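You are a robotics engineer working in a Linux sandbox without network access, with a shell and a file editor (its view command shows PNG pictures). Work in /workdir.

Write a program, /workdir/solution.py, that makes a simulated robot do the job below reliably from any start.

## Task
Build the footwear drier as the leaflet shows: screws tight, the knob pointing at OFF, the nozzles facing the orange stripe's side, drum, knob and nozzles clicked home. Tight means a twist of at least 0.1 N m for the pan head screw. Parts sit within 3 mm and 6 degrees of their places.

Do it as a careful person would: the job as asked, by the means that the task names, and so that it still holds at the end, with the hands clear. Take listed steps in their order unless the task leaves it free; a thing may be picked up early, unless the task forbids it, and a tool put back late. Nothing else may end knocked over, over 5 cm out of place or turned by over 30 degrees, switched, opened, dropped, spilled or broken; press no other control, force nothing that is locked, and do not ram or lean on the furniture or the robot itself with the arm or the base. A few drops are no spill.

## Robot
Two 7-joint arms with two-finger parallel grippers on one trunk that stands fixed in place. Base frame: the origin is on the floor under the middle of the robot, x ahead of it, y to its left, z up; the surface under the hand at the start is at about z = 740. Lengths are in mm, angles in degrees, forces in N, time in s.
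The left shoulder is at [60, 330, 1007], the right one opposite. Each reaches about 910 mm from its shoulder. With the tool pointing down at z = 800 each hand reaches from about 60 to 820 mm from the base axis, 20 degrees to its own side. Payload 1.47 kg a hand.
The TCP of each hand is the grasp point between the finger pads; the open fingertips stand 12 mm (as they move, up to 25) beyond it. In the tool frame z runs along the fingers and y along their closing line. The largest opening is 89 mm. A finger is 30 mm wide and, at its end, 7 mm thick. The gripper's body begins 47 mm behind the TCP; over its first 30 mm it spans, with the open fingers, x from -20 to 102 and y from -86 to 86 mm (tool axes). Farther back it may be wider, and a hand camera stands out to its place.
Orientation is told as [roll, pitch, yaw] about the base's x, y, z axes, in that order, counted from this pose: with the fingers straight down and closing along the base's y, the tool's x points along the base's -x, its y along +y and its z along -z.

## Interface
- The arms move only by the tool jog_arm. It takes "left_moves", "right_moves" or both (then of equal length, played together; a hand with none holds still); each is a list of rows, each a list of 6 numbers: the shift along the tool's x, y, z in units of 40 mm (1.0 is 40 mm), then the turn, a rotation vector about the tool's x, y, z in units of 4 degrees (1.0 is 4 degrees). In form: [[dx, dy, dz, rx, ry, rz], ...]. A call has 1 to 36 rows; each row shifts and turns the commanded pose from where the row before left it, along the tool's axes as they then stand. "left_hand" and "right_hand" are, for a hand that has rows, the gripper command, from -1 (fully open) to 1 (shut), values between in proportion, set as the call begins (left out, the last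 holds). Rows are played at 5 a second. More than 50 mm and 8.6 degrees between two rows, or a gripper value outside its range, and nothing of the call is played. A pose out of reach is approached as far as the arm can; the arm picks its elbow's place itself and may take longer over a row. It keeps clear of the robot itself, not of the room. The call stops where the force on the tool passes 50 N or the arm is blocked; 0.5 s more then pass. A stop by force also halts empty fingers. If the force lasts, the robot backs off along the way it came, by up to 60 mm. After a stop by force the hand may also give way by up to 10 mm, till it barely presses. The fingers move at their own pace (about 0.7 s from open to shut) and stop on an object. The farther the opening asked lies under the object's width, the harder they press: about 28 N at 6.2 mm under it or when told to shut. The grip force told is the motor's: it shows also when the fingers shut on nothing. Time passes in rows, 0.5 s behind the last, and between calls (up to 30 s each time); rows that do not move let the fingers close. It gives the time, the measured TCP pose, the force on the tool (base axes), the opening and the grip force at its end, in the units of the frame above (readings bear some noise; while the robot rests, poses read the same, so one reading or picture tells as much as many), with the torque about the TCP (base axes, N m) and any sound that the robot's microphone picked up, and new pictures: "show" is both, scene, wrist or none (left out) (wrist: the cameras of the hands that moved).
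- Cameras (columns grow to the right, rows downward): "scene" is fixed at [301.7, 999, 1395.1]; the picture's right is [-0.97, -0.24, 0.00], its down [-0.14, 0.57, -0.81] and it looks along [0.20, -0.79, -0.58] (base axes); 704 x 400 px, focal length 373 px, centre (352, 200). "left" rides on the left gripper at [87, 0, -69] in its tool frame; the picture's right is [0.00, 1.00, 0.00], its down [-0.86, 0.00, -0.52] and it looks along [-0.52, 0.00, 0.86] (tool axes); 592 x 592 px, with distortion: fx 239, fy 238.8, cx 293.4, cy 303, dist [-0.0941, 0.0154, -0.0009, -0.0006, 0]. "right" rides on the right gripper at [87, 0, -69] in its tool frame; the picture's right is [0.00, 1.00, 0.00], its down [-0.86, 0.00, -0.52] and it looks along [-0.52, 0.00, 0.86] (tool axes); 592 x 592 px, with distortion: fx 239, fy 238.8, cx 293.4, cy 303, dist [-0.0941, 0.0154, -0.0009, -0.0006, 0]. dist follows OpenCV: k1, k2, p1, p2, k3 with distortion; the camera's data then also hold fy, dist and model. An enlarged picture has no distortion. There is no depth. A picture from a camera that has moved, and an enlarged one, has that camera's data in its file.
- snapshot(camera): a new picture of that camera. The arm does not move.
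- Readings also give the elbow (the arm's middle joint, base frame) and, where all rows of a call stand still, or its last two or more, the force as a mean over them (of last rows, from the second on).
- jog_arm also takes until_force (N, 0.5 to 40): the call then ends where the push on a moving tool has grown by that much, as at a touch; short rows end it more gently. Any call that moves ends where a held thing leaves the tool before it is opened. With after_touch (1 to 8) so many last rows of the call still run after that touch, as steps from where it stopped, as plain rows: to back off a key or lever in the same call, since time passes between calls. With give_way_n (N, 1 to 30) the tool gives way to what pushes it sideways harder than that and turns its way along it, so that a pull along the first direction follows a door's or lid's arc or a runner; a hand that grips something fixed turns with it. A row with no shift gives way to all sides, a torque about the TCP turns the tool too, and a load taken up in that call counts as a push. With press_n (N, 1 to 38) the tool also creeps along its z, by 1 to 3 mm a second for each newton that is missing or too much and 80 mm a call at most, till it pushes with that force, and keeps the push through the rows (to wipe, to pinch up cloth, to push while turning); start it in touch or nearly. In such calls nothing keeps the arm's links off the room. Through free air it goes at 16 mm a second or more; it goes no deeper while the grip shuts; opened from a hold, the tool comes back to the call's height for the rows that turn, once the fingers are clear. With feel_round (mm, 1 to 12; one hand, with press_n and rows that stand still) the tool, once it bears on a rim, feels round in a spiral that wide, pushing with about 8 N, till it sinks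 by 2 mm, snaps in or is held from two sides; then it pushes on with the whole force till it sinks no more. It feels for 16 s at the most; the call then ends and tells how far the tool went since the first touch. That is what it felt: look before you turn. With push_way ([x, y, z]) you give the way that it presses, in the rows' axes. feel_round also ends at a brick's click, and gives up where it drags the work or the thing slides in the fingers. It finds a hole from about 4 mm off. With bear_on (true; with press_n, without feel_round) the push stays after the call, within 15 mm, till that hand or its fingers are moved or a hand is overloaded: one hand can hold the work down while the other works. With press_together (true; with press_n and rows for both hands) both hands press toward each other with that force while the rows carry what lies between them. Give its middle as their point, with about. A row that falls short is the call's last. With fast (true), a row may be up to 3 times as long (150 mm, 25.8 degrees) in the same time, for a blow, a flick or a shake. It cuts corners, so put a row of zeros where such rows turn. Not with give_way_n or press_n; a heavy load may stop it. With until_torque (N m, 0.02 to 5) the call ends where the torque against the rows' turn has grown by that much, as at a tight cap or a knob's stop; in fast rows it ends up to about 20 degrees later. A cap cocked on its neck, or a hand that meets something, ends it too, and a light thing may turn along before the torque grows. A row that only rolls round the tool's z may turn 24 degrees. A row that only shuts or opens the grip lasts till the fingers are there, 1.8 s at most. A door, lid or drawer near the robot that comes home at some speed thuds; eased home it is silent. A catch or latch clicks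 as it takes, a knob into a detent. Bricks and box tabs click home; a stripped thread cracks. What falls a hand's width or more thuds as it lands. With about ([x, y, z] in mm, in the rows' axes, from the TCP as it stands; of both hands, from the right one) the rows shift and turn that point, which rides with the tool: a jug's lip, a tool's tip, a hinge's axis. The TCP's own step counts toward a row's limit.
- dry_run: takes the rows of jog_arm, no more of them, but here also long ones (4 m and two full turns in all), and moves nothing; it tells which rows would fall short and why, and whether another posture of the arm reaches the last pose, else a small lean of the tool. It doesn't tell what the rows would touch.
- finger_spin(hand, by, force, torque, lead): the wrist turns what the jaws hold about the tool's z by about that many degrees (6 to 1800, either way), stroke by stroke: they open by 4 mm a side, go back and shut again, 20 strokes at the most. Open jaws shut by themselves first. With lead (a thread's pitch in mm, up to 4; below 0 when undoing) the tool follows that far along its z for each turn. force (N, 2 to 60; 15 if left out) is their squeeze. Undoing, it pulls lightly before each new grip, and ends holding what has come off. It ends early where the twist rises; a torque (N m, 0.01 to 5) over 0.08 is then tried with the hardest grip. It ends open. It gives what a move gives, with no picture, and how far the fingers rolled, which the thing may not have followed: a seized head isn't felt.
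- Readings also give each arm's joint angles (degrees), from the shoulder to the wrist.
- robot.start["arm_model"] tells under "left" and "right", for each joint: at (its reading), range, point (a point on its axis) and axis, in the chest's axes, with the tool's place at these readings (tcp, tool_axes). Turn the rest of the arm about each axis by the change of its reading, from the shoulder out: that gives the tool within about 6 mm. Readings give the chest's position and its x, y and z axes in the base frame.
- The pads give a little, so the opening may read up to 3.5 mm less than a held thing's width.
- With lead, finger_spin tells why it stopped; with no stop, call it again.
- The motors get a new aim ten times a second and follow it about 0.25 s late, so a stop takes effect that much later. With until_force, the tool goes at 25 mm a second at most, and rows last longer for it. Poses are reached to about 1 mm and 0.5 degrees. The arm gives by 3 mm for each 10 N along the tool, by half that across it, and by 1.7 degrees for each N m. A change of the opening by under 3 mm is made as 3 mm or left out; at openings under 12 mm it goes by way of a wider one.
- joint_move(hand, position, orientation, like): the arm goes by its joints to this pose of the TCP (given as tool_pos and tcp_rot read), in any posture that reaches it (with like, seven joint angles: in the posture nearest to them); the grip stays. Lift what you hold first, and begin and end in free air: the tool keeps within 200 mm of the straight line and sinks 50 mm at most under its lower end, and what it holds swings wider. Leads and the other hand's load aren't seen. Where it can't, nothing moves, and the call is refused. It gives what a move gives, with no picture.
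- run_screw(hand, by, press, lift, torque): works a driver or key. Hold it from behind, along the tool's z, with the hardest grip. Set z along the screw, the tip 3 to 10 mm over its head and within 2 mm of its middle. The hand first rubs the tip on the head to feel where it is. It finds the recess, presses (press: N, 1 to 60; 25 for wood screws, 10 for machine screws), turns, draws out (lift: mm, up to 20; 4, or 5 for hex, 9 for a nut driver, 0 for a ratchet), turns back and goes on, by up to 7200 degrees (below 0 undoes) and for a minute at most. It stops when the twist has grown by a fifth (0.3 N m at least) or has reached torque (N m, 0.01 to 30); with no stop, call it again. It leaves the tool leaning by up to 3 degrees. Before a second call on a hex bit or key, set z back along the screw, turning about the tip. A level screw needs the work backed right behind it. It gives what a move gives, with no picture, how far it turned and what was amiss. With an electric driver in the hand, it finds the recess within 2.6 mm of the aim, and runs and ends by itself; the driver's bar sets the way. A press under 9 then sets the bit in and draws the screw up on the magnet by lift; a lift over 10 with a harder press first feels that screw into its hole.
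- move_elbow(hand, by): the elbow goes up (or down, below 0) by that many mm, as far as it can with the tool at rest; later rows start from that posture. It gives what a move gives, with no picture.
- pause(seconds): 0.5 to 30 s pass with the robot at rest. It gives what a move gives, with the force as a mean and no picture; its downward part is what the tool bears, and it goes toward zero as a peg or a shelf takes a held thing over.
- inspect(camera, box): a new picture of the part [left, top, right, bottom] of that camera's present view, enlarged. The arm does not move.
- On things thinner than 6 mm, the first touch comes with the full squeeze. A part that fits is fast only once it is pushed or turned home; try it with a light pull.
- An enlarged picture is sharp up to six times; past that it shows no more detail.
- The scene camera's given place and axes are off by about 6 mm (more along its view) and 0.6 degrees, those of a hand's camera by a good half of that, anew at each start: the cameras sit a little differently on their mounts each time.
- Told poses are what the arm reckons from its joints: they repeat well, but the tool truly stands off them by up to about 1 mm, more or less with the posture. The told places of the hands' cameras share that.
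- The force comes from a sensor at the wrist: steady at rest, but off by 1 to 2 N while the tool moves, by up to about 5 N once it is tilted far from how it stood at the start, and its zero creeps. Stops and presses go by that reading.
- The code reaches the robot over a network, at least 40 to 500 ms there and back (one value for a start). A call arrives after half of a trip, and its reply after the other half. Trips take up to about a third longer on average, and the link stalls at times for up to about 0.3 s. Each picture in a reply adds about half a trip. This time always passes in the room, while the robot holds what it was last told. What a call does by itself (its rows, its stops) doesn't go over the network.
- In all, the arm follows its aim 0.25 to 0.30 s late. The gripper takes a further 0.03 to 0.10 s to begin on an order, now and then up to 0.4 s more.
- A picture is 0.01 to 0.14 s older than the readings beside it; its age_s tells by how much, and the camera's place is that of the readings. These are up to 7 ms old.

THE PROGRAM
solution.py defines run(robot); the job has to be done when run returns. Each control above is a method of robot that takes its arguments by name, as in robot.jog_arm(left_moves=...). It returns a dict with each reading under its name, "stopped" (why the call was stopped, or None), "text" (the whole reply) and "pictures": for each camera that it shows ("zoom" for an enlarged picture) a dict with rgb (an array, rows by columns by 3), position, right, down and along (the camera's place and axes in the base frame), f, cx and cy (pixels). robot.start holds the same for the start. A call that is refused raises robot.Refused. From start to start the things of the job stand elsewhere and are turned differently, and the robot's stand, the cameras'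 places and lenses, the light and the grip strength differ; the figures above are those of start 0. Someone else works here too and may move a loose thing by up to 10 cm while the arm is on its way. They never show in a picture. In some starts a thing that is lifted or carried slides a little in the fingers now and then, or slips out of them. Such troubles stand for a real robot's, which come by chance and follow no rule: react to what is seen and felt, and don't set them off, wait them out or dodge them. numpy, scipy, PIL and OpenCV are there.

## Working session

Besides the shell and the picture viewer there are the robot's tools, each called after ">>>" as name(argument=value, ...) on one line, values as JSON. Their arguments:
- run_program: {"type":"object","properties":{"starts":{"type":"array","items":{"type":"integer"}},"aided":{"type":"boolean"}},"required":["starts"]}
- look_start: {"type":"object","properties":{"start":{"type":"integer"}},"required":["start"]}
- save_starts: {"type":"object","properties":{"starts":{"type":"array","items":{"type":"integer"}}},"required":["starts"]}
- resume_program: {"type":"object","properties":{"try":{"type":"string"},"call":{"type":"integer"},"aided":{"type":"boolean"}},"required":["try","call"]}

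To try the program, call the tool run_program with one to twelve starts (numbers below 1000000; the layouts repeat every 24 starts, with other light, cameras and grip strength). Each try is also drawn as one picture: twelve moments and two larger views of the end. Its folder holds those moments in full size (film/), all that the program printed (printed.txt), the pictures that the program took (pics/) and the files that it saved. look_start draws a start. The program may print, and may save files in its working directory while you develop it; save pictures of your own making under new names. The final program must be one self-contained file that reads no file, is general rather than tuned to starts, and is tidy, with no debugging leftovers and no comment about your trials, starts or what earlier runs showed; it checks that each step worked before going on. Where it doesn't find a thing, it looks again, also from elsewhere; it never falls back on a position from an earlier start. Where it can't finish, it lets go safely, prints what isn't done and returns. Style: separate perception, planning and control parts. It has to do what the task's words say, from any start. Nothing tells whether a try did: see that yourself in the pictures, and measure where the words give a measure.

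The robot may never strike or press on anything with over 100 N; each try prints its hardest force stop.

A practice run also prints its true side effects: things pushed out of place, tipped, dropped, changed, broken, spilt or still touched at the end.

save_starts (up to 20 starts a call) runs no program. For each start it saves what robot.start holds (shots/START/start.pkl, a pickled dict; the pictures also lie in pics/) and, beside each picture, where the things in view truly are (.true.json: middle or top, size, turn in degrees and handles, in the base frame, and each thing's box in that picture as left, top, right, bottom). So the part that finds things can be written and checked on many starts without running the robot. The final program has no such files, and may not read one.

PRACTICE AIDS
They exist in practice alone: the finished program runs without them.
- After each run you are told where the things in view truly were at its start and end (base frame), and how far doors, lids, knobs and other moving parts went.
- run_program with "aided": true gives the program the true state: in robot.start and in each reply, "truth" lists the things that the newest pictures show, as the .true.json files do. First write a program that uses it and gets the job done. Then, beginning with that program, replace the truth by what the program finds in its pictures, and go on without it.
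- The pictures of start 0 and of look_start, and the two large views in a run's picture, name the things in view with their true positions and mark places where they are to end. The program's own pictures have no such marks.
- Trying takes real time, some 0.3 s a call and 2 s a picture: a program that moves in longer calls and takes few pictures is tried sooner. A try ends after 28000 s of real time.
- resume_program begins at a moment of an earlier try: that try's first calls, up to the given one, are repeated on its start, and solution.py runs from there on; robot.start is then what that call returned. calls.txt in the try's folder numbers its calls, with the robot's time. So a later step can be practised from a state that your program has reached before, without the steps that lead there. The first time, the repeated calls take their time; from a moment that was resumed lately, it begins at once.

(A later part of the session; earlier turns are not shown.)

>>> run_program(starts=[218,222,223,224,225,226,227,228,229,230,231,232])

```text
start 218: the program ran to its end; ended at 2121 s after 811 calls; force stops 1, the hardest at 50 N; side effects: none; picture: runs/047_start218/film.png
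truly, at the start (base frame, mm): drier case middle [641.0, 339.0, 769.0], turned 105.0 degrees; blower motor middle [441.0, 350.0, 755.0], turned 57.0 degrees; clockwork timer middle [555.0, 552.0, 771.0], turned -161.0 degrees; air filter middle [537.0, 166.0, 760.0], turned 6.0 degrees; heater block middle [468.0, 18.0, 760.0], turned -88.0 degrees; heater block middle [505.0, 72.0, 760.0], turned -31.0 degrees; socket plate middle [688.0, 599.0, 755.0], turned 90.0 degrees; scent pod middle [510.0, 756.0, 752.0], turned 61.0 degrees; long pipe middle [673.0, -132.0, 830.0], turned -87.0 degrees; long pipe middle [670.0, -68.0, 830.0], turned -87.0 degrees; short pipe middle [810.0, 32.0, 790.0], turned -131.0 degrees; short pipe middle [568.0, 113.0, 790.0], turned -23.0 degrees; blower drum middle [469.0, 238.0, 748.0], turned 52.0 degrees; pan head screw middle [574.0, 720.0, 744.0], turned -44.0 degrees; pan head screw middle [505.0, 521.0, 744.0], turned -85.0 degrees; timer knob middle [417.0, 501.0, 748.0], turned -33.0 degrees
truly, at the end (base frame, mm): drier case middle [597.0, 340.0, 769.0], turned 106.0 degrees; socket plate middle [597.0, 339.0, 807.0], turned 106.0 degrees; long pipe middle [530.0, 393.0, 878.0], turned -117.0 degrees; long pipe middle [568.0, 258.0, 878.0], turned -40.0 degrees; short pipe middle [626.0, 420.0, 848.0], turned 178.0 degrees; short pipe middle [664.0, 285.0, 848.0], turned -1.0 degrees; pan head screw middle [571.0, 432.0, 792.0], turned 63.0 degrees; pan head screw middle [623.0, 247.0, 792.0], turned -141.0 degrees; timer knob middle [642.0, 352.0, 808.0], turned 106.0 degrees; air nozzle middle [635.0, 423.0, 908.0], turned 106.0 degrees; air nozzle middle [673.0, 288.0, 908.0], turned 105.0 degrees; air nozzle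 middle [539.0, 396.0, 968.0], turned 106.0 degrees; air nozzle middle [577.0, 261.0, 968.0], turned 106.0 degrees; cross screwdriver middle [491.0, 645.0, 854.0], turned -101.0 degrees; tool stand middle [460.0, 618.0, 782.0], turned -97.0 degrees
The footwear drier is built.

start 222: the program ran to its end; ended at 2127 s after 977 calls; force stops 1, the hardest at 50 N; side effects: none; picture: runs/047_start222/film.png
truly, at the start (base frame, mm): drier case middle [670.0, 190.0, 769.0], turned 93.0 degrees; blower motor middle [469.0, 291.0, 755.0], turned 53.0 degrees; clockwork timer middle [518.0, 116.0, 771.0], turned -117.0 degrees; air filter middle [565.0, 15.0, 760.0], turned 21.0 degrees; heater block middle [468.0, 4.0, 760.0], turned -163.0 degrees; heater block middle [579.0, -53.0, 760.0], turned 152.0 degrees; socket plate middle [737.0, 492.0, 755.0], turned -93.0 degrees; scent pod middle [506.0, 676.0, 752.0], turned 158.0 degrees; long pipe middle [785.0, -192.0, 830.0], turned -85.0 degrees; long pipe middle [780.0, -129.0, 830.0], turned -85.0 degrees; short pipe middle [826.0, 112.0, 790.0], turned -6.0 degrees; short pipe middle [462.0, -110.0, 790.0], turned 130.0 degrees; blower drum middle [479.0, 218.0, 748.0], turned -165.0 degrees; pan head screw middle [541.0, 466.0, 744.0], turned 59.0 degrees; pan head screw middle [585.0, 338.0, 744.0], turned 119.0 degrees; timer knob middle [493.0, 359.0, 748.0], turned -150.0 degrees
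truly, at the end (base frame, mm): drier case middle [535.0, 189.0, 769.0], turned 93.0 degrees; socket plate middle [535.0, 189.0, 807.0], turned 93.0 degrees; scent pod middle [489.0, 187.0, 810.0], turned 118.0 degrees; long pipe middle [482.0, 257.0, 878.0], turned -53.0 degrees; long pipe middle [488.0, 116.0, 878.0], turned -46.0 degrees; short pipe middle [581.0, 262.0, 848.0], turned 159.0 degrees; pan head screw middle [530.0, 285.0, 792.0], turned 69.0 degrees; pan head screw middle [540.0, 94.0, 792.0], turned -128.0 degrees; timer knob middle [583.0, 192.0, 808.0], turned 92.0 degrees; air nozzle middle [491.0, 257.0, 968.0], turned 93.0 degrees; air nozzle middle [591.0, 262.0, 908.0], turned 93.0 degrees; air nozzle middle [598.0, 122.0, 908.0], turned 93.0 degrees; air nozzle middle [498.0, 117.0, 968.0], turned 92.0 degrees; cross screwdriver middle [558.0, 583.0, 854.0], turned -96.0 degrees; tool stand middle [527.0, 556.0, 782.0], turned -97.0 degrees
Trying again to check the drier, as the nozzle is not where it was.
The footwear drier is built.

start 223: the program ran to its end; ended at 2635 s after 1148 calls; force stops 0; side effects: none; picture: runs/047_start223/film.png
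truly, at the start (base frame, mm): drier case middle [710.0, 279.0, 769.0], turned -91.0 degrees; blower motor middle [490.0, 207.0, 755.0], turned -128.0 degrees; clockwork timer middle [585.0, 134.0, 771.0], turned -82.0 degrees; air filter middle [513.0, 64.0, 760.0], turned -13.0 degrees; heater block middle [621.0, -59.0, 760.0], turned 0.0 degrees; heater block middle [530.0, -143.0, 760.0], turned 67.0 degrees; socket plate middle [768.0, 620.0, 755.0], turned 59.0 degrees; scent pod middle [496.0, 295.0, 752.0], turned 135.0 degrees; long pipe middle [760.0, -126.0, 830.0], turned -90.0 degrees; long pipe middle [760.0, -62.0, 830.0], turned -90.0 degrees; short pipe middle [842.0, -219.0, 790.0], turned 48.0 degrees; short pipe middle [546.0, -60.0, 790.0], turned -61.0 degrees; blower drum middle [571.0, 260.0, 748.0], turned 85.0 degrees; pan head screw middle [491.0, 692.0, 744.0], turned -24.0 degrees; pan head screw middle [510.0, 503.0, 744.0], turned 151.0 degrees; timer knob middle [456.0, 400.0, 748.0], turned 59.0 degrees
truly, at the end (base frame, mm): drier case middle [619.0, 355.0, 769.0], turned -92.0 degrees; socket plate middle [619.0, 355.0, 807.0], turned -92.0 degrees; scent pod middle [663.0, 354.0, 810.0], turned 169.0 degrees; long pipe middle [667.0, 284.0, 878.0], turned 5.0 degrees; long pipe middle [671.0, 424.0, 878.0], turned -99.0 degrees; short pipe middle [567.0, 287.0, 848.0], turned 79.0 degrees; short pipe middle [571.0, 427.0, 848.0], turned 53.0 degrees; pan head screw middle [616.0, 259.0, 792.0], turned 78.0 degrees; timer knob middle [570.0, 357.0, 808.0], turned -92.0 degrees; air nozzle middle [557.0, 287.0, 908.0], turned -93.0 degrees; air nozzle middle [562.0, 427.0, 908.0], turned -91.0 degrees; air nozzle middle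 [657.0, 284.0, 968.0], turned -92.0 degrees; air nozzle middle [661.0, 424.0, 968.0], turned -92.0 degrees; cross screwdriver middle [551.0, 630.0, 854.0], turned -90.0 degrees; tool stand middle [523.0, 601.0, 782.0], turned -92.0 degrees
Trying again to put the motor in its ring, as the motor slipped out of the fingers.
Trying again to put the screws in their holes, as the screw slipped out of the fingers.
Trying again to click the nozzles on, facing the stripe, as the nozzle slipped out of the fingers.
Trying again to click the nozzles on, facing the stripe, as the nozzle slipped out of the fingers.
The footwear drier is built.

start 224: the program ran to its end; ended at 6276 s after 2717 calls; force stops 0; side effects: bd nozzle2 on the floor; picture: runs/047_start224/film.png
truly, at the start (base frame, mm): drier case middle [660.0, 136.0, 769.0], turned -176.0 degrees; blower motor middle [467.0, 219.0, 755.0], turned 37.0 degrees; clockwork timer middle [464.0, 348.0, 771.0], turned 173.0 degrees; air filter middle [468.0, -4.0, 760.0], turned -18.0 degrees; heater block middle [416.0, -72.0, 760.0], turned 129.0 degrees; heater block middle [695.0, -323.0, 760.0], turned 51.0 degrees; socket plate middle [657.0, 440.0, 755.0], turned -98.0 degrees; scent pod middle [401.0, 120.0, 752.0], turned -69.0 degrees; long pipe middle [745.0, -217.0, 830.0], turned -80.0 degrees; long pipe middle [733.0, -154.0, 830.0], turned -80.0 degrees; short pipe middle [582.0, -11.0, 790.0], turned -176.0 degrees; short pipe middle [733.0, 284.0, 790.0], turned -94.0 degrees; blower drum middle [470.0, 98.0, 748.0], turned -164.0 degrees; pan head screw middle [458.0, 439.0, 756.0], turned 8.0 degrees; pan head screw middle [537.0, 360.0, 744.0], turned 93.0 degrees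; timer knob middle [392.0, 343.0, 748.0], turned -155.0 degrees
truly, at the end (base frame, mm): drier case middle [553.0, 196.0, 769.0], turned -176.0 degrees; socket plate middle [553.0, 196.0, 807.0], turned -177.0 degrees; scent pod middle [555.0, 151.0, 810.0], turned 55.0 degrees; long pipe middle [485.0, 142.0, 878.0], turned -46.0 degrees; long pipe middle [625.0, 149.0, 878.0], turned -45.0 degrees; short pipe middle [480.0, 241.0, 848.0], turned -159.0 degrees; short pipe middle [620.0, 250.0, 848.0], turned -112.0 degrees; timer knob middle [549.0, 244.0, 808.0], turned -176.0 degrees; air nozzle middle [479.0, 251.0, 908.0], turned -175.0 degrees; air nozzle middle [619.0, 259.0, 908.0], turned -177.0 degrees; air nozzle middle [552.0, 42.0, 16.0], turned 19.0 degrees; air nozzle middle [562.0, -310.0, 755.0], turned 25.0 degrees; cross screwdriver middle [468.0, 493.0, 854.0], turned -85.0 degrees; tool stand middle [441.0, 463.0, 782.0], turned -89.0 degrees
Trying again to put the screws in their holes, as the screw slipped out of the fingers.
Trying again to click the nozzles on, facing the stripe, as the nozzle slipped out of the fingers.
Trying again to find the parts, as the nozzle cannot be found.
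Trying again to find the parts, as the nozzle cannot be found.
Trying again to find the parts, as the nozzle cannot be found.
Trying again to find the parts, as the nozzle cannot be found.
Trying again to find the parts, as the nozzle cannot be found.
Trying again to find the parts, as the nozzle cannot be found.
Trying again to find the parts, as the nozzle cannot be found.
Trying again to find the parts, as the nozzle cannot be found.
Trying again to find the parts, as the nozzle cannot be found.
Stopped, as the nozzle cannot be found. Not done: find the parts; click the nozzles on, facing the stripe; check the drier.

start 225: the program ran to its end; ended at 2763 s after 1097 calls; force stops 0; side effects: none; picture: runs/047_start225/film.png
truly, at the start (base frame, mm): drier case middle [754.0, 175.0, 769.0], turned -168.0 degrees; blower motor middle [561.0, 140.0, 755.0], turned 92.0 degrees; clockwork timer middle [616.0, 378.0, 771.0], turned -104.0 degrees; air filter middle [563.0, 35.0, 760.0], turned -14.0 degrees; heater block middle [569.0, -39.0, 760.0], turned -176.0 degrees; heater block middle [494.0, 163.0, 760.0], turned -45.0 degrees; socket plate middle [787.0, 421.0, 755.0], turned 88.0 degrees; scent pod middle [573.0, 714.0, 752.0], turned 84.0 degrees; long pipe middle [806.0, -199.0, 830.0], turned -89.0 degrees; long pipe middle [805.0, -135.0, 830.0], turned -89.0 degrees; short pipe middle [522.0, -75.0, 790.0], turned -91.0 degrees; short pipe middle [691.0, -231.0, 790.0], turned -19.0 degrees; blower drum middle [560.0, 271.0, 748.0], turned -121.0 degrees; pan head screw middle [673.0, 454.0, 744.0], turned 100.0 degrees; pan head screw middle [626.0, 459.0, 744.0], turned 174.0 degrees; timer knob middle [514.0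, 376.0, 748.0], turned 90.0 degrees
truly, at the end (base frame, mm): drier case middle [579.0, 222.0, 769.0], turned 86.0 degrees; socket plate middle [579.0, 222.0, 807.0], turned 86.0 degrees; scent pod middle [533.0, 225.0, 810.0], turned 22.0 degrees; long pipe middle [534.0, 296.0, 878.0], turned -18.0 degrees; long pipe middle [525.0, 156.0, 878.0], turned -65.0 degrees; short pipe middle [625.0, 150.0, 848.0], turned -65.0 degrees; short pipe middle [633.0, 289.0, 848.0], turned -58.0 degrees; pan head screw middle [585.0, 318.0, 792.0], turned -68.0 degrees; pan head screw middle [573.0, 126.0, 792.0], turned -124.0 degrees; timer knob middle [627.0, 220.0, 808.0], turned 86.0 degrees; air nozzle middle [643.0, 289.0, 908.0], turned 87.0 degrees; air nozzle middle [534.0, 155.0, 968.0], turned 87.0 degrees; air nozzle middle [634.0, 149.0, 908.0], turned 87.0 degrees; air nozzle middle [543.0, 295.0, 968.0], turned 86.0 degrees; cross screwdriver middle [570.0, 567.0, 854.0], turned -109.0 degrees; tool stand middle [540.0, 539.0, 782.0], turned -92.0 degrees
Trying again to put the screws in their holes, as the screw is not in its seat.
Trying again to put the screws in their holes, as the screw is not in its seat.
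The footwear drier is built.

start 226: the program ran to its end; ended at 2295 s after 983 calls; force stops 0; side effects: none; picture: runs/047_start226/film.png
truly, at the start (base frame, mm): drier case middle [696.0, 194.0, 769.0], turned -87.0 degrees; blower motor middle [456.0, 149.0, 755.0], turned 104.0 degrees; clockwork timer middle [508.0, -247.0, 771.0], turned -11.0 degrees; air filter middle [497.0, 7.0, 760.0], turned 5.0 degrees; heater block middle [452.0, -119.0, 760.0], turned -58.0 degrees; heater block middle [547.0, 60.0, 760.0], turned 5.0 degrees; socket plate middle [697.0, 441.0, 755.0], turned -3.0 degrees; scent pod middle [479.0, 215.0, 752.0], turned 3.0 degrees; long pipe middle [752.0, -188.0, 830.0], turned -87.0 degrees; long pipe middle [750.0, -124.0, 830.0], turned -87.0 degrees; short pipe middle [578.0, -227.0, 790.0], turned -9.0 degrees; short pipe middle [832.0, -37.0, 790.0], turned 78.0 degrees; blower drum middle [550.0, 300.0, 748.0], turned 157.0 degrees; pan head screw middle [491.0, 614.0, 744.0], turned -157.0 degrees; pan head screw middle [453.0, 546.0, 744.0], turned -130.0 degrees; timer knob middle [555.0, 215.0, 748.0], turned -62.0 degrees
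truly, at the end (base frame, mm): drier case middle [606.0, 209.0, 769.0], turned -102.0 degrees; socket plate middle [606.0, 209.0, 807.0], turned -102.0 degrees; scent pod middle [649.0, 200.0, 810.0], turned 7.0 degrees; long pipe middle [641.0, 130.0, 878.0], turned -63.0 degrees; long pipe middle [669.0, 268.0, 878.0], turned -89.0 degrees; short pipe middle [543.0, 150.0, 848.0], turned 71.0 degrees; short pipe middle [571.0, 287.0, 848.0], turned 101.0 degrees; pan head screw middle [587.0, 115.0, 792.0], turned -134.0 degrees; pan head screw middle [625.0, 303.0, 792.0], turned 16.0 degrees; timer knob middle [559.0, 219.0, 808.0], turned -101.0 degrees; air nozzle middle [533.0, 152.0, 908.0], turned -101.0 degrees; air nozzle middle [562.0, 289.0, 908.0], turned -101.0 degrees; air nozzle middle [632.0, 132.0, 968.0], turned -101.0 degrees; air nozzle middle [660.0, 269.0, 968.0], turned -101.0 degrees; cross screwdriver middle [523.0, 461.0, 854.0], turned -67.0 degrees; tool stand middle [491.0, 436.0, 782.0], turned -97.0 degrees
Trying again to put the heaters in, as the right arm fell 492 mm short (stopped in row 6 (right hand): the held thing left the tool; the commanded pose is now the measured one).
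Trying again to put the plate on, as the plate slipped out of the fingers.
The footwear drier is built.

start 227: the program ran to its end; ended at 2037 s after 968 calls; force stops 0; side effects: none; picture: runs/047_start227/film.png
truly, at the start (base frame, mm): drier case middle [619.0, 190.0, 769.0], turned -93.0 degrees; blower motor middle [367.0, 220.0, 755.0], turned -34.0 degrees; clockwork timer middle [488.0, -62.0, 771.0], turned -164.0 degrees; air filter middle [411.0, -3.0, 760.0], turned 21.0 degrees; heater block middle [372.0, -125.0, 760.0], turned 84.0 degrees; heater block middle [489.0, 120.0, 760.0], turned 169.0 degrees; socket plate middle [619.0, 446.0, 755.0], turned -171.0 degrees; scent pod middle [390.0, 398.0, 752.0], turned -171.0 degrees; long pipe middle [650.0, -164.0, 830.0], turned -92.0 degrees; long pipe middle [651.0, -100.0, 830.0], turned -92.0 degrees; short pipe middle [772.0, -81.0, 790.0], turned 13.0 degrees; short pipe middle [416.0, 99.0, 790.0], turned -121.0 degrees; blower drum middle [455.0, 217.0, 748.0], turned -1.0 degrees; pan head screw middle [437.0, 522.0, 756.0], turned 101.0 degrees; pan head screw middle [365.0, 457.0, 744.0], turned -73.0 degrees; timer knob middle [412.0, 302.0, 748.0], turned -78.0 degrees
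truly, at the end (base frame, mm): drier case middle [607.0, 203.0, 769.0], turned -108.0 degrees; socket plate middle [607.0, 203.0, 807.0], turned -108.0 degrees; scent pod middle [650.0, 190.0, 810.0], turned 166.0 degrees; long pipe middle [633.0, 122.0, 878.0], turned -103.0 degrees; long pipe middle [677.0, 254.0, 878.0], turned -52.0 degrees; short pipe middle [538.0, 152.0, 848.0], turned 34.0 degrees; short pipe middle [581.0, 285.0, 848.0], turned -38.0 degrees; pan head screw middle [637.0, 295.0, 792.0], turned -169.0 degrees; pan head screw middle [578.0, 112.0, 792.0], turned -167.0 degrees; timer knob middle [561.0, 218.0, 808.0], turned -108.0 degrees; air nozzle middle [624.0, 124.0, 968.0], turned -107.0 degrees; air nozzle middle [529.0, 155.0, 908.0], turned -107.0 degrees; air nozzle middle [572.0, 288.0, 908.0], turned -108.0 degrees; air nozzle middle [667.0, 257.0, 968.0], turned -108.0 degrees; cross screwdriver middle [452.0, 599.0, 854.0], turned -73.0 degrees; tool stand middle [423.0, 570.0, 782.0], turned -94.0 degrees
Trying again to put the motor in its ring, as the motor does not go into its seat.
Trying again to put the screws in their holes, as the screw is not in its seat.
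The footwear drier is built.

start 228: the program ran to its end; ended at 1854 s after 857 calls; force stops 1, the hardest at 50 N; side effects: none; picture: runs/047_start228/film.png
truly, at the start (base frame, mm): drier case middle [646.0, 405.0, 769.0], turned -178.0 degrees; blower motor middle [446.0, 208.0, 755.0], turned 110.0 degrees; clockwork timer middle [445.0, -97.0, 771.0], turned -170.0 degrees; air filter middle [450.0, 123.0, 760.0], turned -12.0 degrees; heater block middle [541.0, 62.0, 760.0], turned 69.0 degrees; heater block middle [617.0, 213.0, 760.0], turned 54.0 degrees; socket plate middle [652.0, 693.0, 755.0], turned 4.0 degrees; scent pod middle [518.0, 176.0, 752.0], turned 103.0 degrees; long pipe middle [733.0, -55.0, 830.0], turned -87.0 degrees; long pipe middle [731.0, 9.0, 830.0], turned -87.0 degrees; short pipe middle [875.0, -57.0, 790.0], turned 86.0 degrees; short pipe middle [490.0, -172.0, 790.0], turned 74.0 degrees; blower drum middle [423.0, 360.0, 748.0], turned 91.0 degrees; pan head screw middle [544.0, 827.0, 744.0], turned 65.0 degrees; pan head screw middle [428.0, 528.0, 744.0], turned -151.0 degrees; timer knob middle [411.0, 451.0, 748.0], turned 160.0 degrees
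truly, at the end (base frame, mm): drier case middle [570.0, 407.0, 769.0], turned -178.0 degrees; socket plate middle [570.0, 406.0, 807.0], turned -179.0 degrees; scent pod middle [571.0, 362.0, 810.0], turned 119.0 degrees; long pipe middle [501.0, 355.0, 878.0], turned -2.0 degrees; long pipe middle [642.0, 358.0, 878.0], turned -57.0 degrees; short pipe middle [639.0, 458.0, 848.0], turned -149.0 degrees; short pipe middle [499.0, 455.0, 848.0], turned 134.0 degrees; pan head screw middle [474.0, 404.0, 792.0], turned -82.0 degrees; pan head screw middle [666.0, 409.0, 792.0], turned 54.0 degrees; timer knob middle [568.0, 455.0, 808.0], turned -178.0 degrees; air nozzle middle [501.0, 365.0, 968.0], turned -179.0 degrees; air nozzle middle [499.0, 464.0, 908.0], turned -179.0 degrees; air nozzle middle [639.0, 468.0, 908.0], turned -178.0 degrees; air nozzle middle [641.0, 368.0, 968.0], turned -179.0 degrees; cross screwdriver middle [498.0, 666.0, 854.0], turned -119.0 degrees; tool stand middle [470.0, 639.0, 782.0], turned -92.0 degrees
Trying again to set the case within reach, as the fingers shut to 0 mm on the drum.
The footwear drier is built.

start 229: the program ran to its end; ended at 2398 s after 903 calls; force stops 1, the hardest at 50 N; side effects: none; picture: runs/047_start229/film.png
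truly, at the start (base frame, mm): drier case middle [630.0, 250.0, 769.0], turned -90.0 degrees; blower motor middle [492.0, 178.0, 755.0], turned -62.0 degrees; clockwork timer middle [462.0, -58.0, 771.0], turned -99.0 degrees; air filter middle [507.0, 17.0, 760.0], turned -3.0 degrees; heater block middle [407.0, 23.0, 760.0], turned -53.0 degrees; heater block middle [619.0, 13.0, 760.0], turned -86.0 degrees; socket plate middle [675.0, 552.0, 755.0], turned 85.0 degrees; scent pod middle [491.0, 267.0, 752.0], turned -114.0 degrees; long pipe middle [764.0, -108.0, 830.0], turned -96.0 degrees; long pipe middle [771.0, -44.0, 830.0], turned -96.0 degrees; short pipe middle [693.0, -66.0, 790.0], turned 82.0 degrees; short pipe middle [685.0, -147.0, 790.0], turned 130.0 degrees; blower drum middle [425.0, 295.0, 748.0], turned 82.0 degrees; pan head screw middle [519.0, 670.0, 744.0], turned -110.0 degrees; pan head screw middle [471.0, 660.0, 744.0], turned 65.0 degrees; timer knob middle [543.0, 411.0, 748.0], turned -122.0 degrees
truly, at the end (base frame, mm): drier case middle [569.0, 248.0, 769.0], turned -90.0 degrees; socket plate middle [569.0, 248.0, 807.0], turned -90.0 degrees; scent pod middle [613.0, 248.0, 810.0], turned -127.0 degrees; long pipe middle [618.0, 178.0, 878.0], turned -84.0 degrees; long pipe middle [619.0, 318.0, 878.0], turned -108.0 degrees; short pipe middle [519.0, 318.0, 848.0], turned 157.0 degrees; short pipe middle [518.0, 178.0, 848.0], turned 161.0 degrees; pan head screw middle [569.0, 344.0, 792.0], turned 126.0 degrees; pan head screw middle [568.0, 152.0, 792.0], turned -119.0 degrees; timer knob middle [520.0, 249.0, 808.0], turned -90.0 degrees; air nozzle middle [509.0, 178.0, 908.0], turned -90.0 degrees; air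 nozzle middle [608.0, 178.0, 968.0], turned -89.0 degrees; air nozzle middle [509.0, 318.0, 908.0], turned -90.0 degrees; air nozzle middle [609.0, 318.0, 968.0], turned -90.0 degrees; cross screwdriver middle [504.0, 598.0, 854.0], turned -78.0 degrees; tool stand middle [479.0, 566.0, 782.0], turned -85.0 degrees
The footwear drier is built.

start 230: the program ran to its end; ended at 2774 s after 1250 calls; force stops 1, the hardest at 50 N; side effects: none; picture: runs/047_start230/film.png
truly, at the start (base frame, mm): drier case middle [709.0, 211.0, 769.0], turned -104.0 degrees; blower motor middle [559.0, 111.0, 755.0], turned -95.0 degrees; clockwork timer middle [452.0, 138.0, 771.0], turned 172.0 degrees; air filter middle [499.0, 45.0, 760.0], turned -5.0 degrees; heater block middle [638.0, -125.0, 760.0], turned 6.0 degrees; heater block middle [559.0, -249.0, 760.0], turned -127.0 degrees; socket plate middle [734.0, 554.0, 755.0], turned 46.0 degrees; scent pod middle [436.0, 530.0, 752.0], turned -121.0 degrees; long pipe middle [760.0, -176.0, 830.0], turned -90.0 degrees; long pipe middle [760.0, -112.0, 830.0], turned -90.0 degrees; short pipe middle [760.0, -257.0, 790.0], turned 61.0 degrees; short pipe middle [890.0, -29.0, 790.0], turned -130.0 degrees; blower drum middle [522.0, 244.0, 748.0], turned -58.0 degrees; pan head screw middle [540.0, 664.0, 744.0], turned 125.0 degrees; pan head screw middle [578.0, 390.0, 744.0], turned -148.0 degrees; timer knob middle [489.0, 377.0, 748.0], turned -163.0 degrees
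truly, at the end (base frame, mm): drier case middle [599.0, 261.0, 769.0], turned -103.0 degrees; socket plate middle [599.0, 261.0, 807.0], turned -103.0 degrees; scent pod middle [642.0, 252.0, 810.0], turned -124.0 degrees; long pipe middle [632.0, 182.0, 878.0], turned -89.0 degrees; long pipe middle [663.0, 319.0, 878.0], turned -99.0 degrees; short pipe middle [565.0, 340.0, 848.0], turned 138.0 degrees; short pipe middle [535.0, 203.0, 848.0], turned -42.0 degrees; pan head screw middle [619.0, 355.0, 792.0], turned -6.0 degrees; pan head screw middle [578.0, 167.0, 792.0], turned -143.0 degrees; timer knob middle [551.0, 272.0, 808.0], turned -102.0 degrees; air nozzle middle [525.0, 205.0, 908.0], turned -102.0 degrees; air nozzle middle [622.0, 184.0, 968.0], turned -102.0 degrees; air nozzle middle [556.0, 342.0, 908.0], turned -102.0 degrees; air nozzle middle [653.0, 321.0, 968.0], turned -102.0 degrees; cross screwdriver middle [550.0, 579.0, 854.0], turned -78.0 degrees; tool stand middle [520.0, 551.0, 782.0], turned -93.0 degrees
Trying again to tighten the screws, as the left arm fell 6 mm short (out of reach).
Trying again to click the nozzles on, facing the stripe, as the nozzle slipped out of the fingers.
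Trying again to click the nozzles on, facing the stripe, as the right arm fell 26 mm short (stopped in row 7 (right hand): the held thing left the tool; the commanded pose is now the measured one).
Trying again to click the nozzles on, facing the stripe, as the nozzle slipped out of the fingers.
The footwear drier is built.

start 231: the program ran to its end; ended at 2491 s after 1058 calls; force stops 1, the hardest at 52 N; side effects: none; picture: runs/047_start231/film.png
truly, at the start (base frame, mm): drier case middle [687.0, 204.0, 769.0], turned 79.0 degrees; blower motor middle [510.0, -63.0, 755.0], turned -121.0 degrees; clockwork timer middle [584.0, 37.0, 771.0], turned 173.0 degrees; air filter middle [502.0, 100.0, 760.0], turned -7.0 degrees; heater block middle [541.0, 280.0, 760.0], turned -75.0 degrees; heater block middle [604.0, -146.0, 760.0], turned -164.0 degrees; socket plate middle [719.0, 552.0, 755.0], turned -2.0 degrees; scent pod middle [749.0, 371.0, 752.0], turned -132.0 degrees; long pipe middle [760.0, -176.0, 830.0], turned -90.0 degrees; long pipe middle [760.0, -112.0, 830.0], turned -90.0 degrees; short pipe middle [853.0, 5.0, 753.0], turned 87.0 degrees; short pipe middle [457.0, 3.0, 790.0], turned -135.0 degrees; blower drum middle [489.0, 205.0, 748.0], turned -60.0 degrees; pan head screw middle [455.0, 556.0, 762.0], turned -83.0 degrees; pan head screw middle [594.0, 382.0, 744.0], turned -14.0 degrees; timer knob middle [543.0, 399.0, 748.0], turned -158.0 degrees
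truly, at the end (base frame, mm): drier case middle [567.0, 232.0, 769.0], turned 79.0 degrees; socket plate middle [567.0, 233.0, 807.0], turned 79.0 degrees; scent pod middle [523.0, 241.0, 810.0], turned 178.0 degrees; long pipe middle [531.0, 311.0, 878.0], turned -98.0 degrees; long pipe middle [505.0, 173.0, 878.0], turned -47.0 degrees; short pipe middle [629.0, 292.0, 848.0], turned 26.0 degrees; short pipe middle [603.0, 155.0, 848.0], turned -101.0 degrees; pan head screw middle [549.0, 138.0, 792.0], turned -29.0 degrees; pan head screw middle [585.0, 327.0, 792.0], turned 103.0 degrees; timer knob middle [614.0, 223.0, 808.0], turned 80.0 degrees; air nozzle middle [638.0, 290.0, 908.0], turned 80.0 degrees; air nozzle middle [613.0, 153.0, 908.0], turned 79.0 degrees; air nozzle middle [541.0, 309.0, 968.0], turned 79.0 degrees; air nozzle middle [515.0, 171.0, 968.0], turned 80.0 degrees; cross screwdriver middle [506.0, 577.0, 854.0], turned -69.0 degrees; tool stand middle [479.0, 546.0, 782.0], turned -86.0 degrees
Trying again to tighten the screws, as the screwdriver slipped out of the fingers.
Trying again to tighten the screws, as the screwdriver slipped out of the fingers.
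Trying again to click the nozzles on, facing the stripe, as the nozzle has not clicked.
The footwear drier is built.

start 232: the program ran to its end; ended at 2412 s after 1067 calls; force stops 2, the hardest at 50 N; side effects: none; picture: runs/047_start232/film.png
truly, at the start (base frame, mm): drier case middle [720.0, 199.0, 769.0], turned -72.0 degrees; blower motor middle [568.0, 424.0, 755.0], turned -54.0 degrees; clockwork timer middle [557.0, 126.0, 771.0], turned -37.0 degrees; air filter middle [469.0, 124.0, 760.0], turned 18.0 degrees; heater block middle [497.0, -41.0, 760.0], turned -174.0 degrees; heater block middle [651.0, -161.0, 760.0], turned -110.0 degrees; socket plate middle [703.0, 480.0, 755.0], turned -87.0 degrees; scent pod middle [468.0, 307.0, 752.0], turned -93.0 degrees; long pipe middle [742.0, -174.0, 830.0], turned -94.0 degrees; long pipe middle [747.0, -110.0, 830.0], turned -94.0 degrees; short pipe middle [902.0, 39.0, 790.0], turned -132.0 degrees; short pipe middle [776.0, -266.0, 790.0], turned -78.0 degrees; blower drum middle [530.0, 331.0, 748.0], turned -90.0 degrees; pan head screw middle [461.0, 676.0, 744.0], turned 159.0 degrees; pan head screw middle [423.0, 494.0, 744.0], turned 162.0 degrees; timer knob middle [453.0, 412.0, 748.0], turned -76.0 degrees
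truly, at the end (base frame, mm): drier case middle [585.0, 259.0, 769.0], turned -102.0 degrees; socket plate middle [585.0, 258.0, 807.0], turned -102.0 degrees; scent pod middle [628.0, 250.0, 810.0], turned -103.0 degrees; long pipe middle [620.0, 180.0, 878.0], turned -63.0 degrees; long pipe middle [648.0, 317.0, 878.0], turned -101.0 degrees; short pipe middle [550.0, 337.0, 848.0], turned -39.0 degrees; short pipe middle [522.0, 200.0, 848.0], turned -5.0 degrees; pan head screw middle [565.0, 165.0, 792.0], turned -77.0 degrees; pan head screw middle [604.0, 353.0, 792.0], turned 16.0 degrees; timer knob middle [537.0, 269.0, 808.0], turned -102.0 degrees; air nozzle middle [512.0, 202.0, 908.0], turned -101.0 degrees; air nozzle middle [540.0, 339.0, 908.0], turned -102.0 degrees; air nozzle middle [610.0, 182.0, 968.0], turned -101.0 degrees; air nozzle middle [638.0, 319.0, 968.0], turned -101.0 degrees; cross screwdriver middle [542.0, 572.0, 854.0], turned -63.0 degrees; tool stand middle [523.0, 537.0, 782.0], turned -77.0 degrees
Trying again to put the screws in their holes, as the screw is not in its seat.
The footwear drier is built.
```

```bash
cd /workdir; ls runs/047_start224 | head; ls runs/047_start224/pics | wc -l; grep -n "left the tool" runs/047_start224/calls.txt | head; head -5 runs/047_start224/calls.txt | cut -c1-300; cat dev/last.py dev/sheet.py
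```

```text
calls.txt
film
film.png
pics
printed.txt
solution.py
1716
1 4.6 s jog_arm
2 9.3 s jog_arm
3 10.8 s move_elbow
4 16.1 s jog_arm
5 21.2 s jog_arm
"""last.py RUN [n]: the last pictures that a run took, as one sheet"""
import sys,glob,cv2,numpy as np,os
run=sys.argv[1]; n=int(sys.argv[2]) if len(sys.argv)>2 else 15
fs=sorted(glob.glob('/workdir/runs/%s/pics/*.png'%run),key=lambda f:int(os.path.basename(f).split('_')[0]))[-n:]
ims=[cv2.putText(cv2.resize(cv2.imread(f),(320,320),interpolation=cv2.INTER_AREA),os.path.basename(f)[:-4],(4,14),0,0.45,(0,0,255),1) for f in fs]
ims+=[np.zeros_like(ims[0])]*(-len(ims)%5)
cv2.imwrite('/tmp/v.png',np.vstack([np.hstack(ims[i:i+5]) for i in range(0,len(ims),5)]))
"""sheet.py RUN first last [step] [size]: pictures of a run by their numbers, as one sheet"""
import sys,glob,cv2,numpy as np,os
run=sys.argv[1]; a,b=int(sys.argv[2]),int(sys.argv[3]); step=int(sys.argv[4]) if len(sys.argv)>4 else 1; S=int(sys.argv[5]) if len(sys.argv)>5 else 266
num=lambda f:int(os.path.basename(f).split('_')[0])
fs=[f for f in sorted(glob.glob('/workdir/runs/%s/pics/*%s.png'%(run,os.environ.get('K',''))),key=num) if a<=num(f)<=b][::step]
ims=[cv2.putText(cv2.resize(cv2.imread(f),(S,S),interpolation=cv2.INTER_AREA),os.path.basename(f)[:-4],(4,14),0,0.45,(0,0,255),1) for f in fs]
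n=1600//S; ims+=[np.zeros_like(ims[0])]*(-len(ims)%n); print(len(fs))
cv2.imwrite('/tmp/v.png',np.vstack([np.hstack(ims[i:i+n]) for i in range(0,len(ims),n)]))
```

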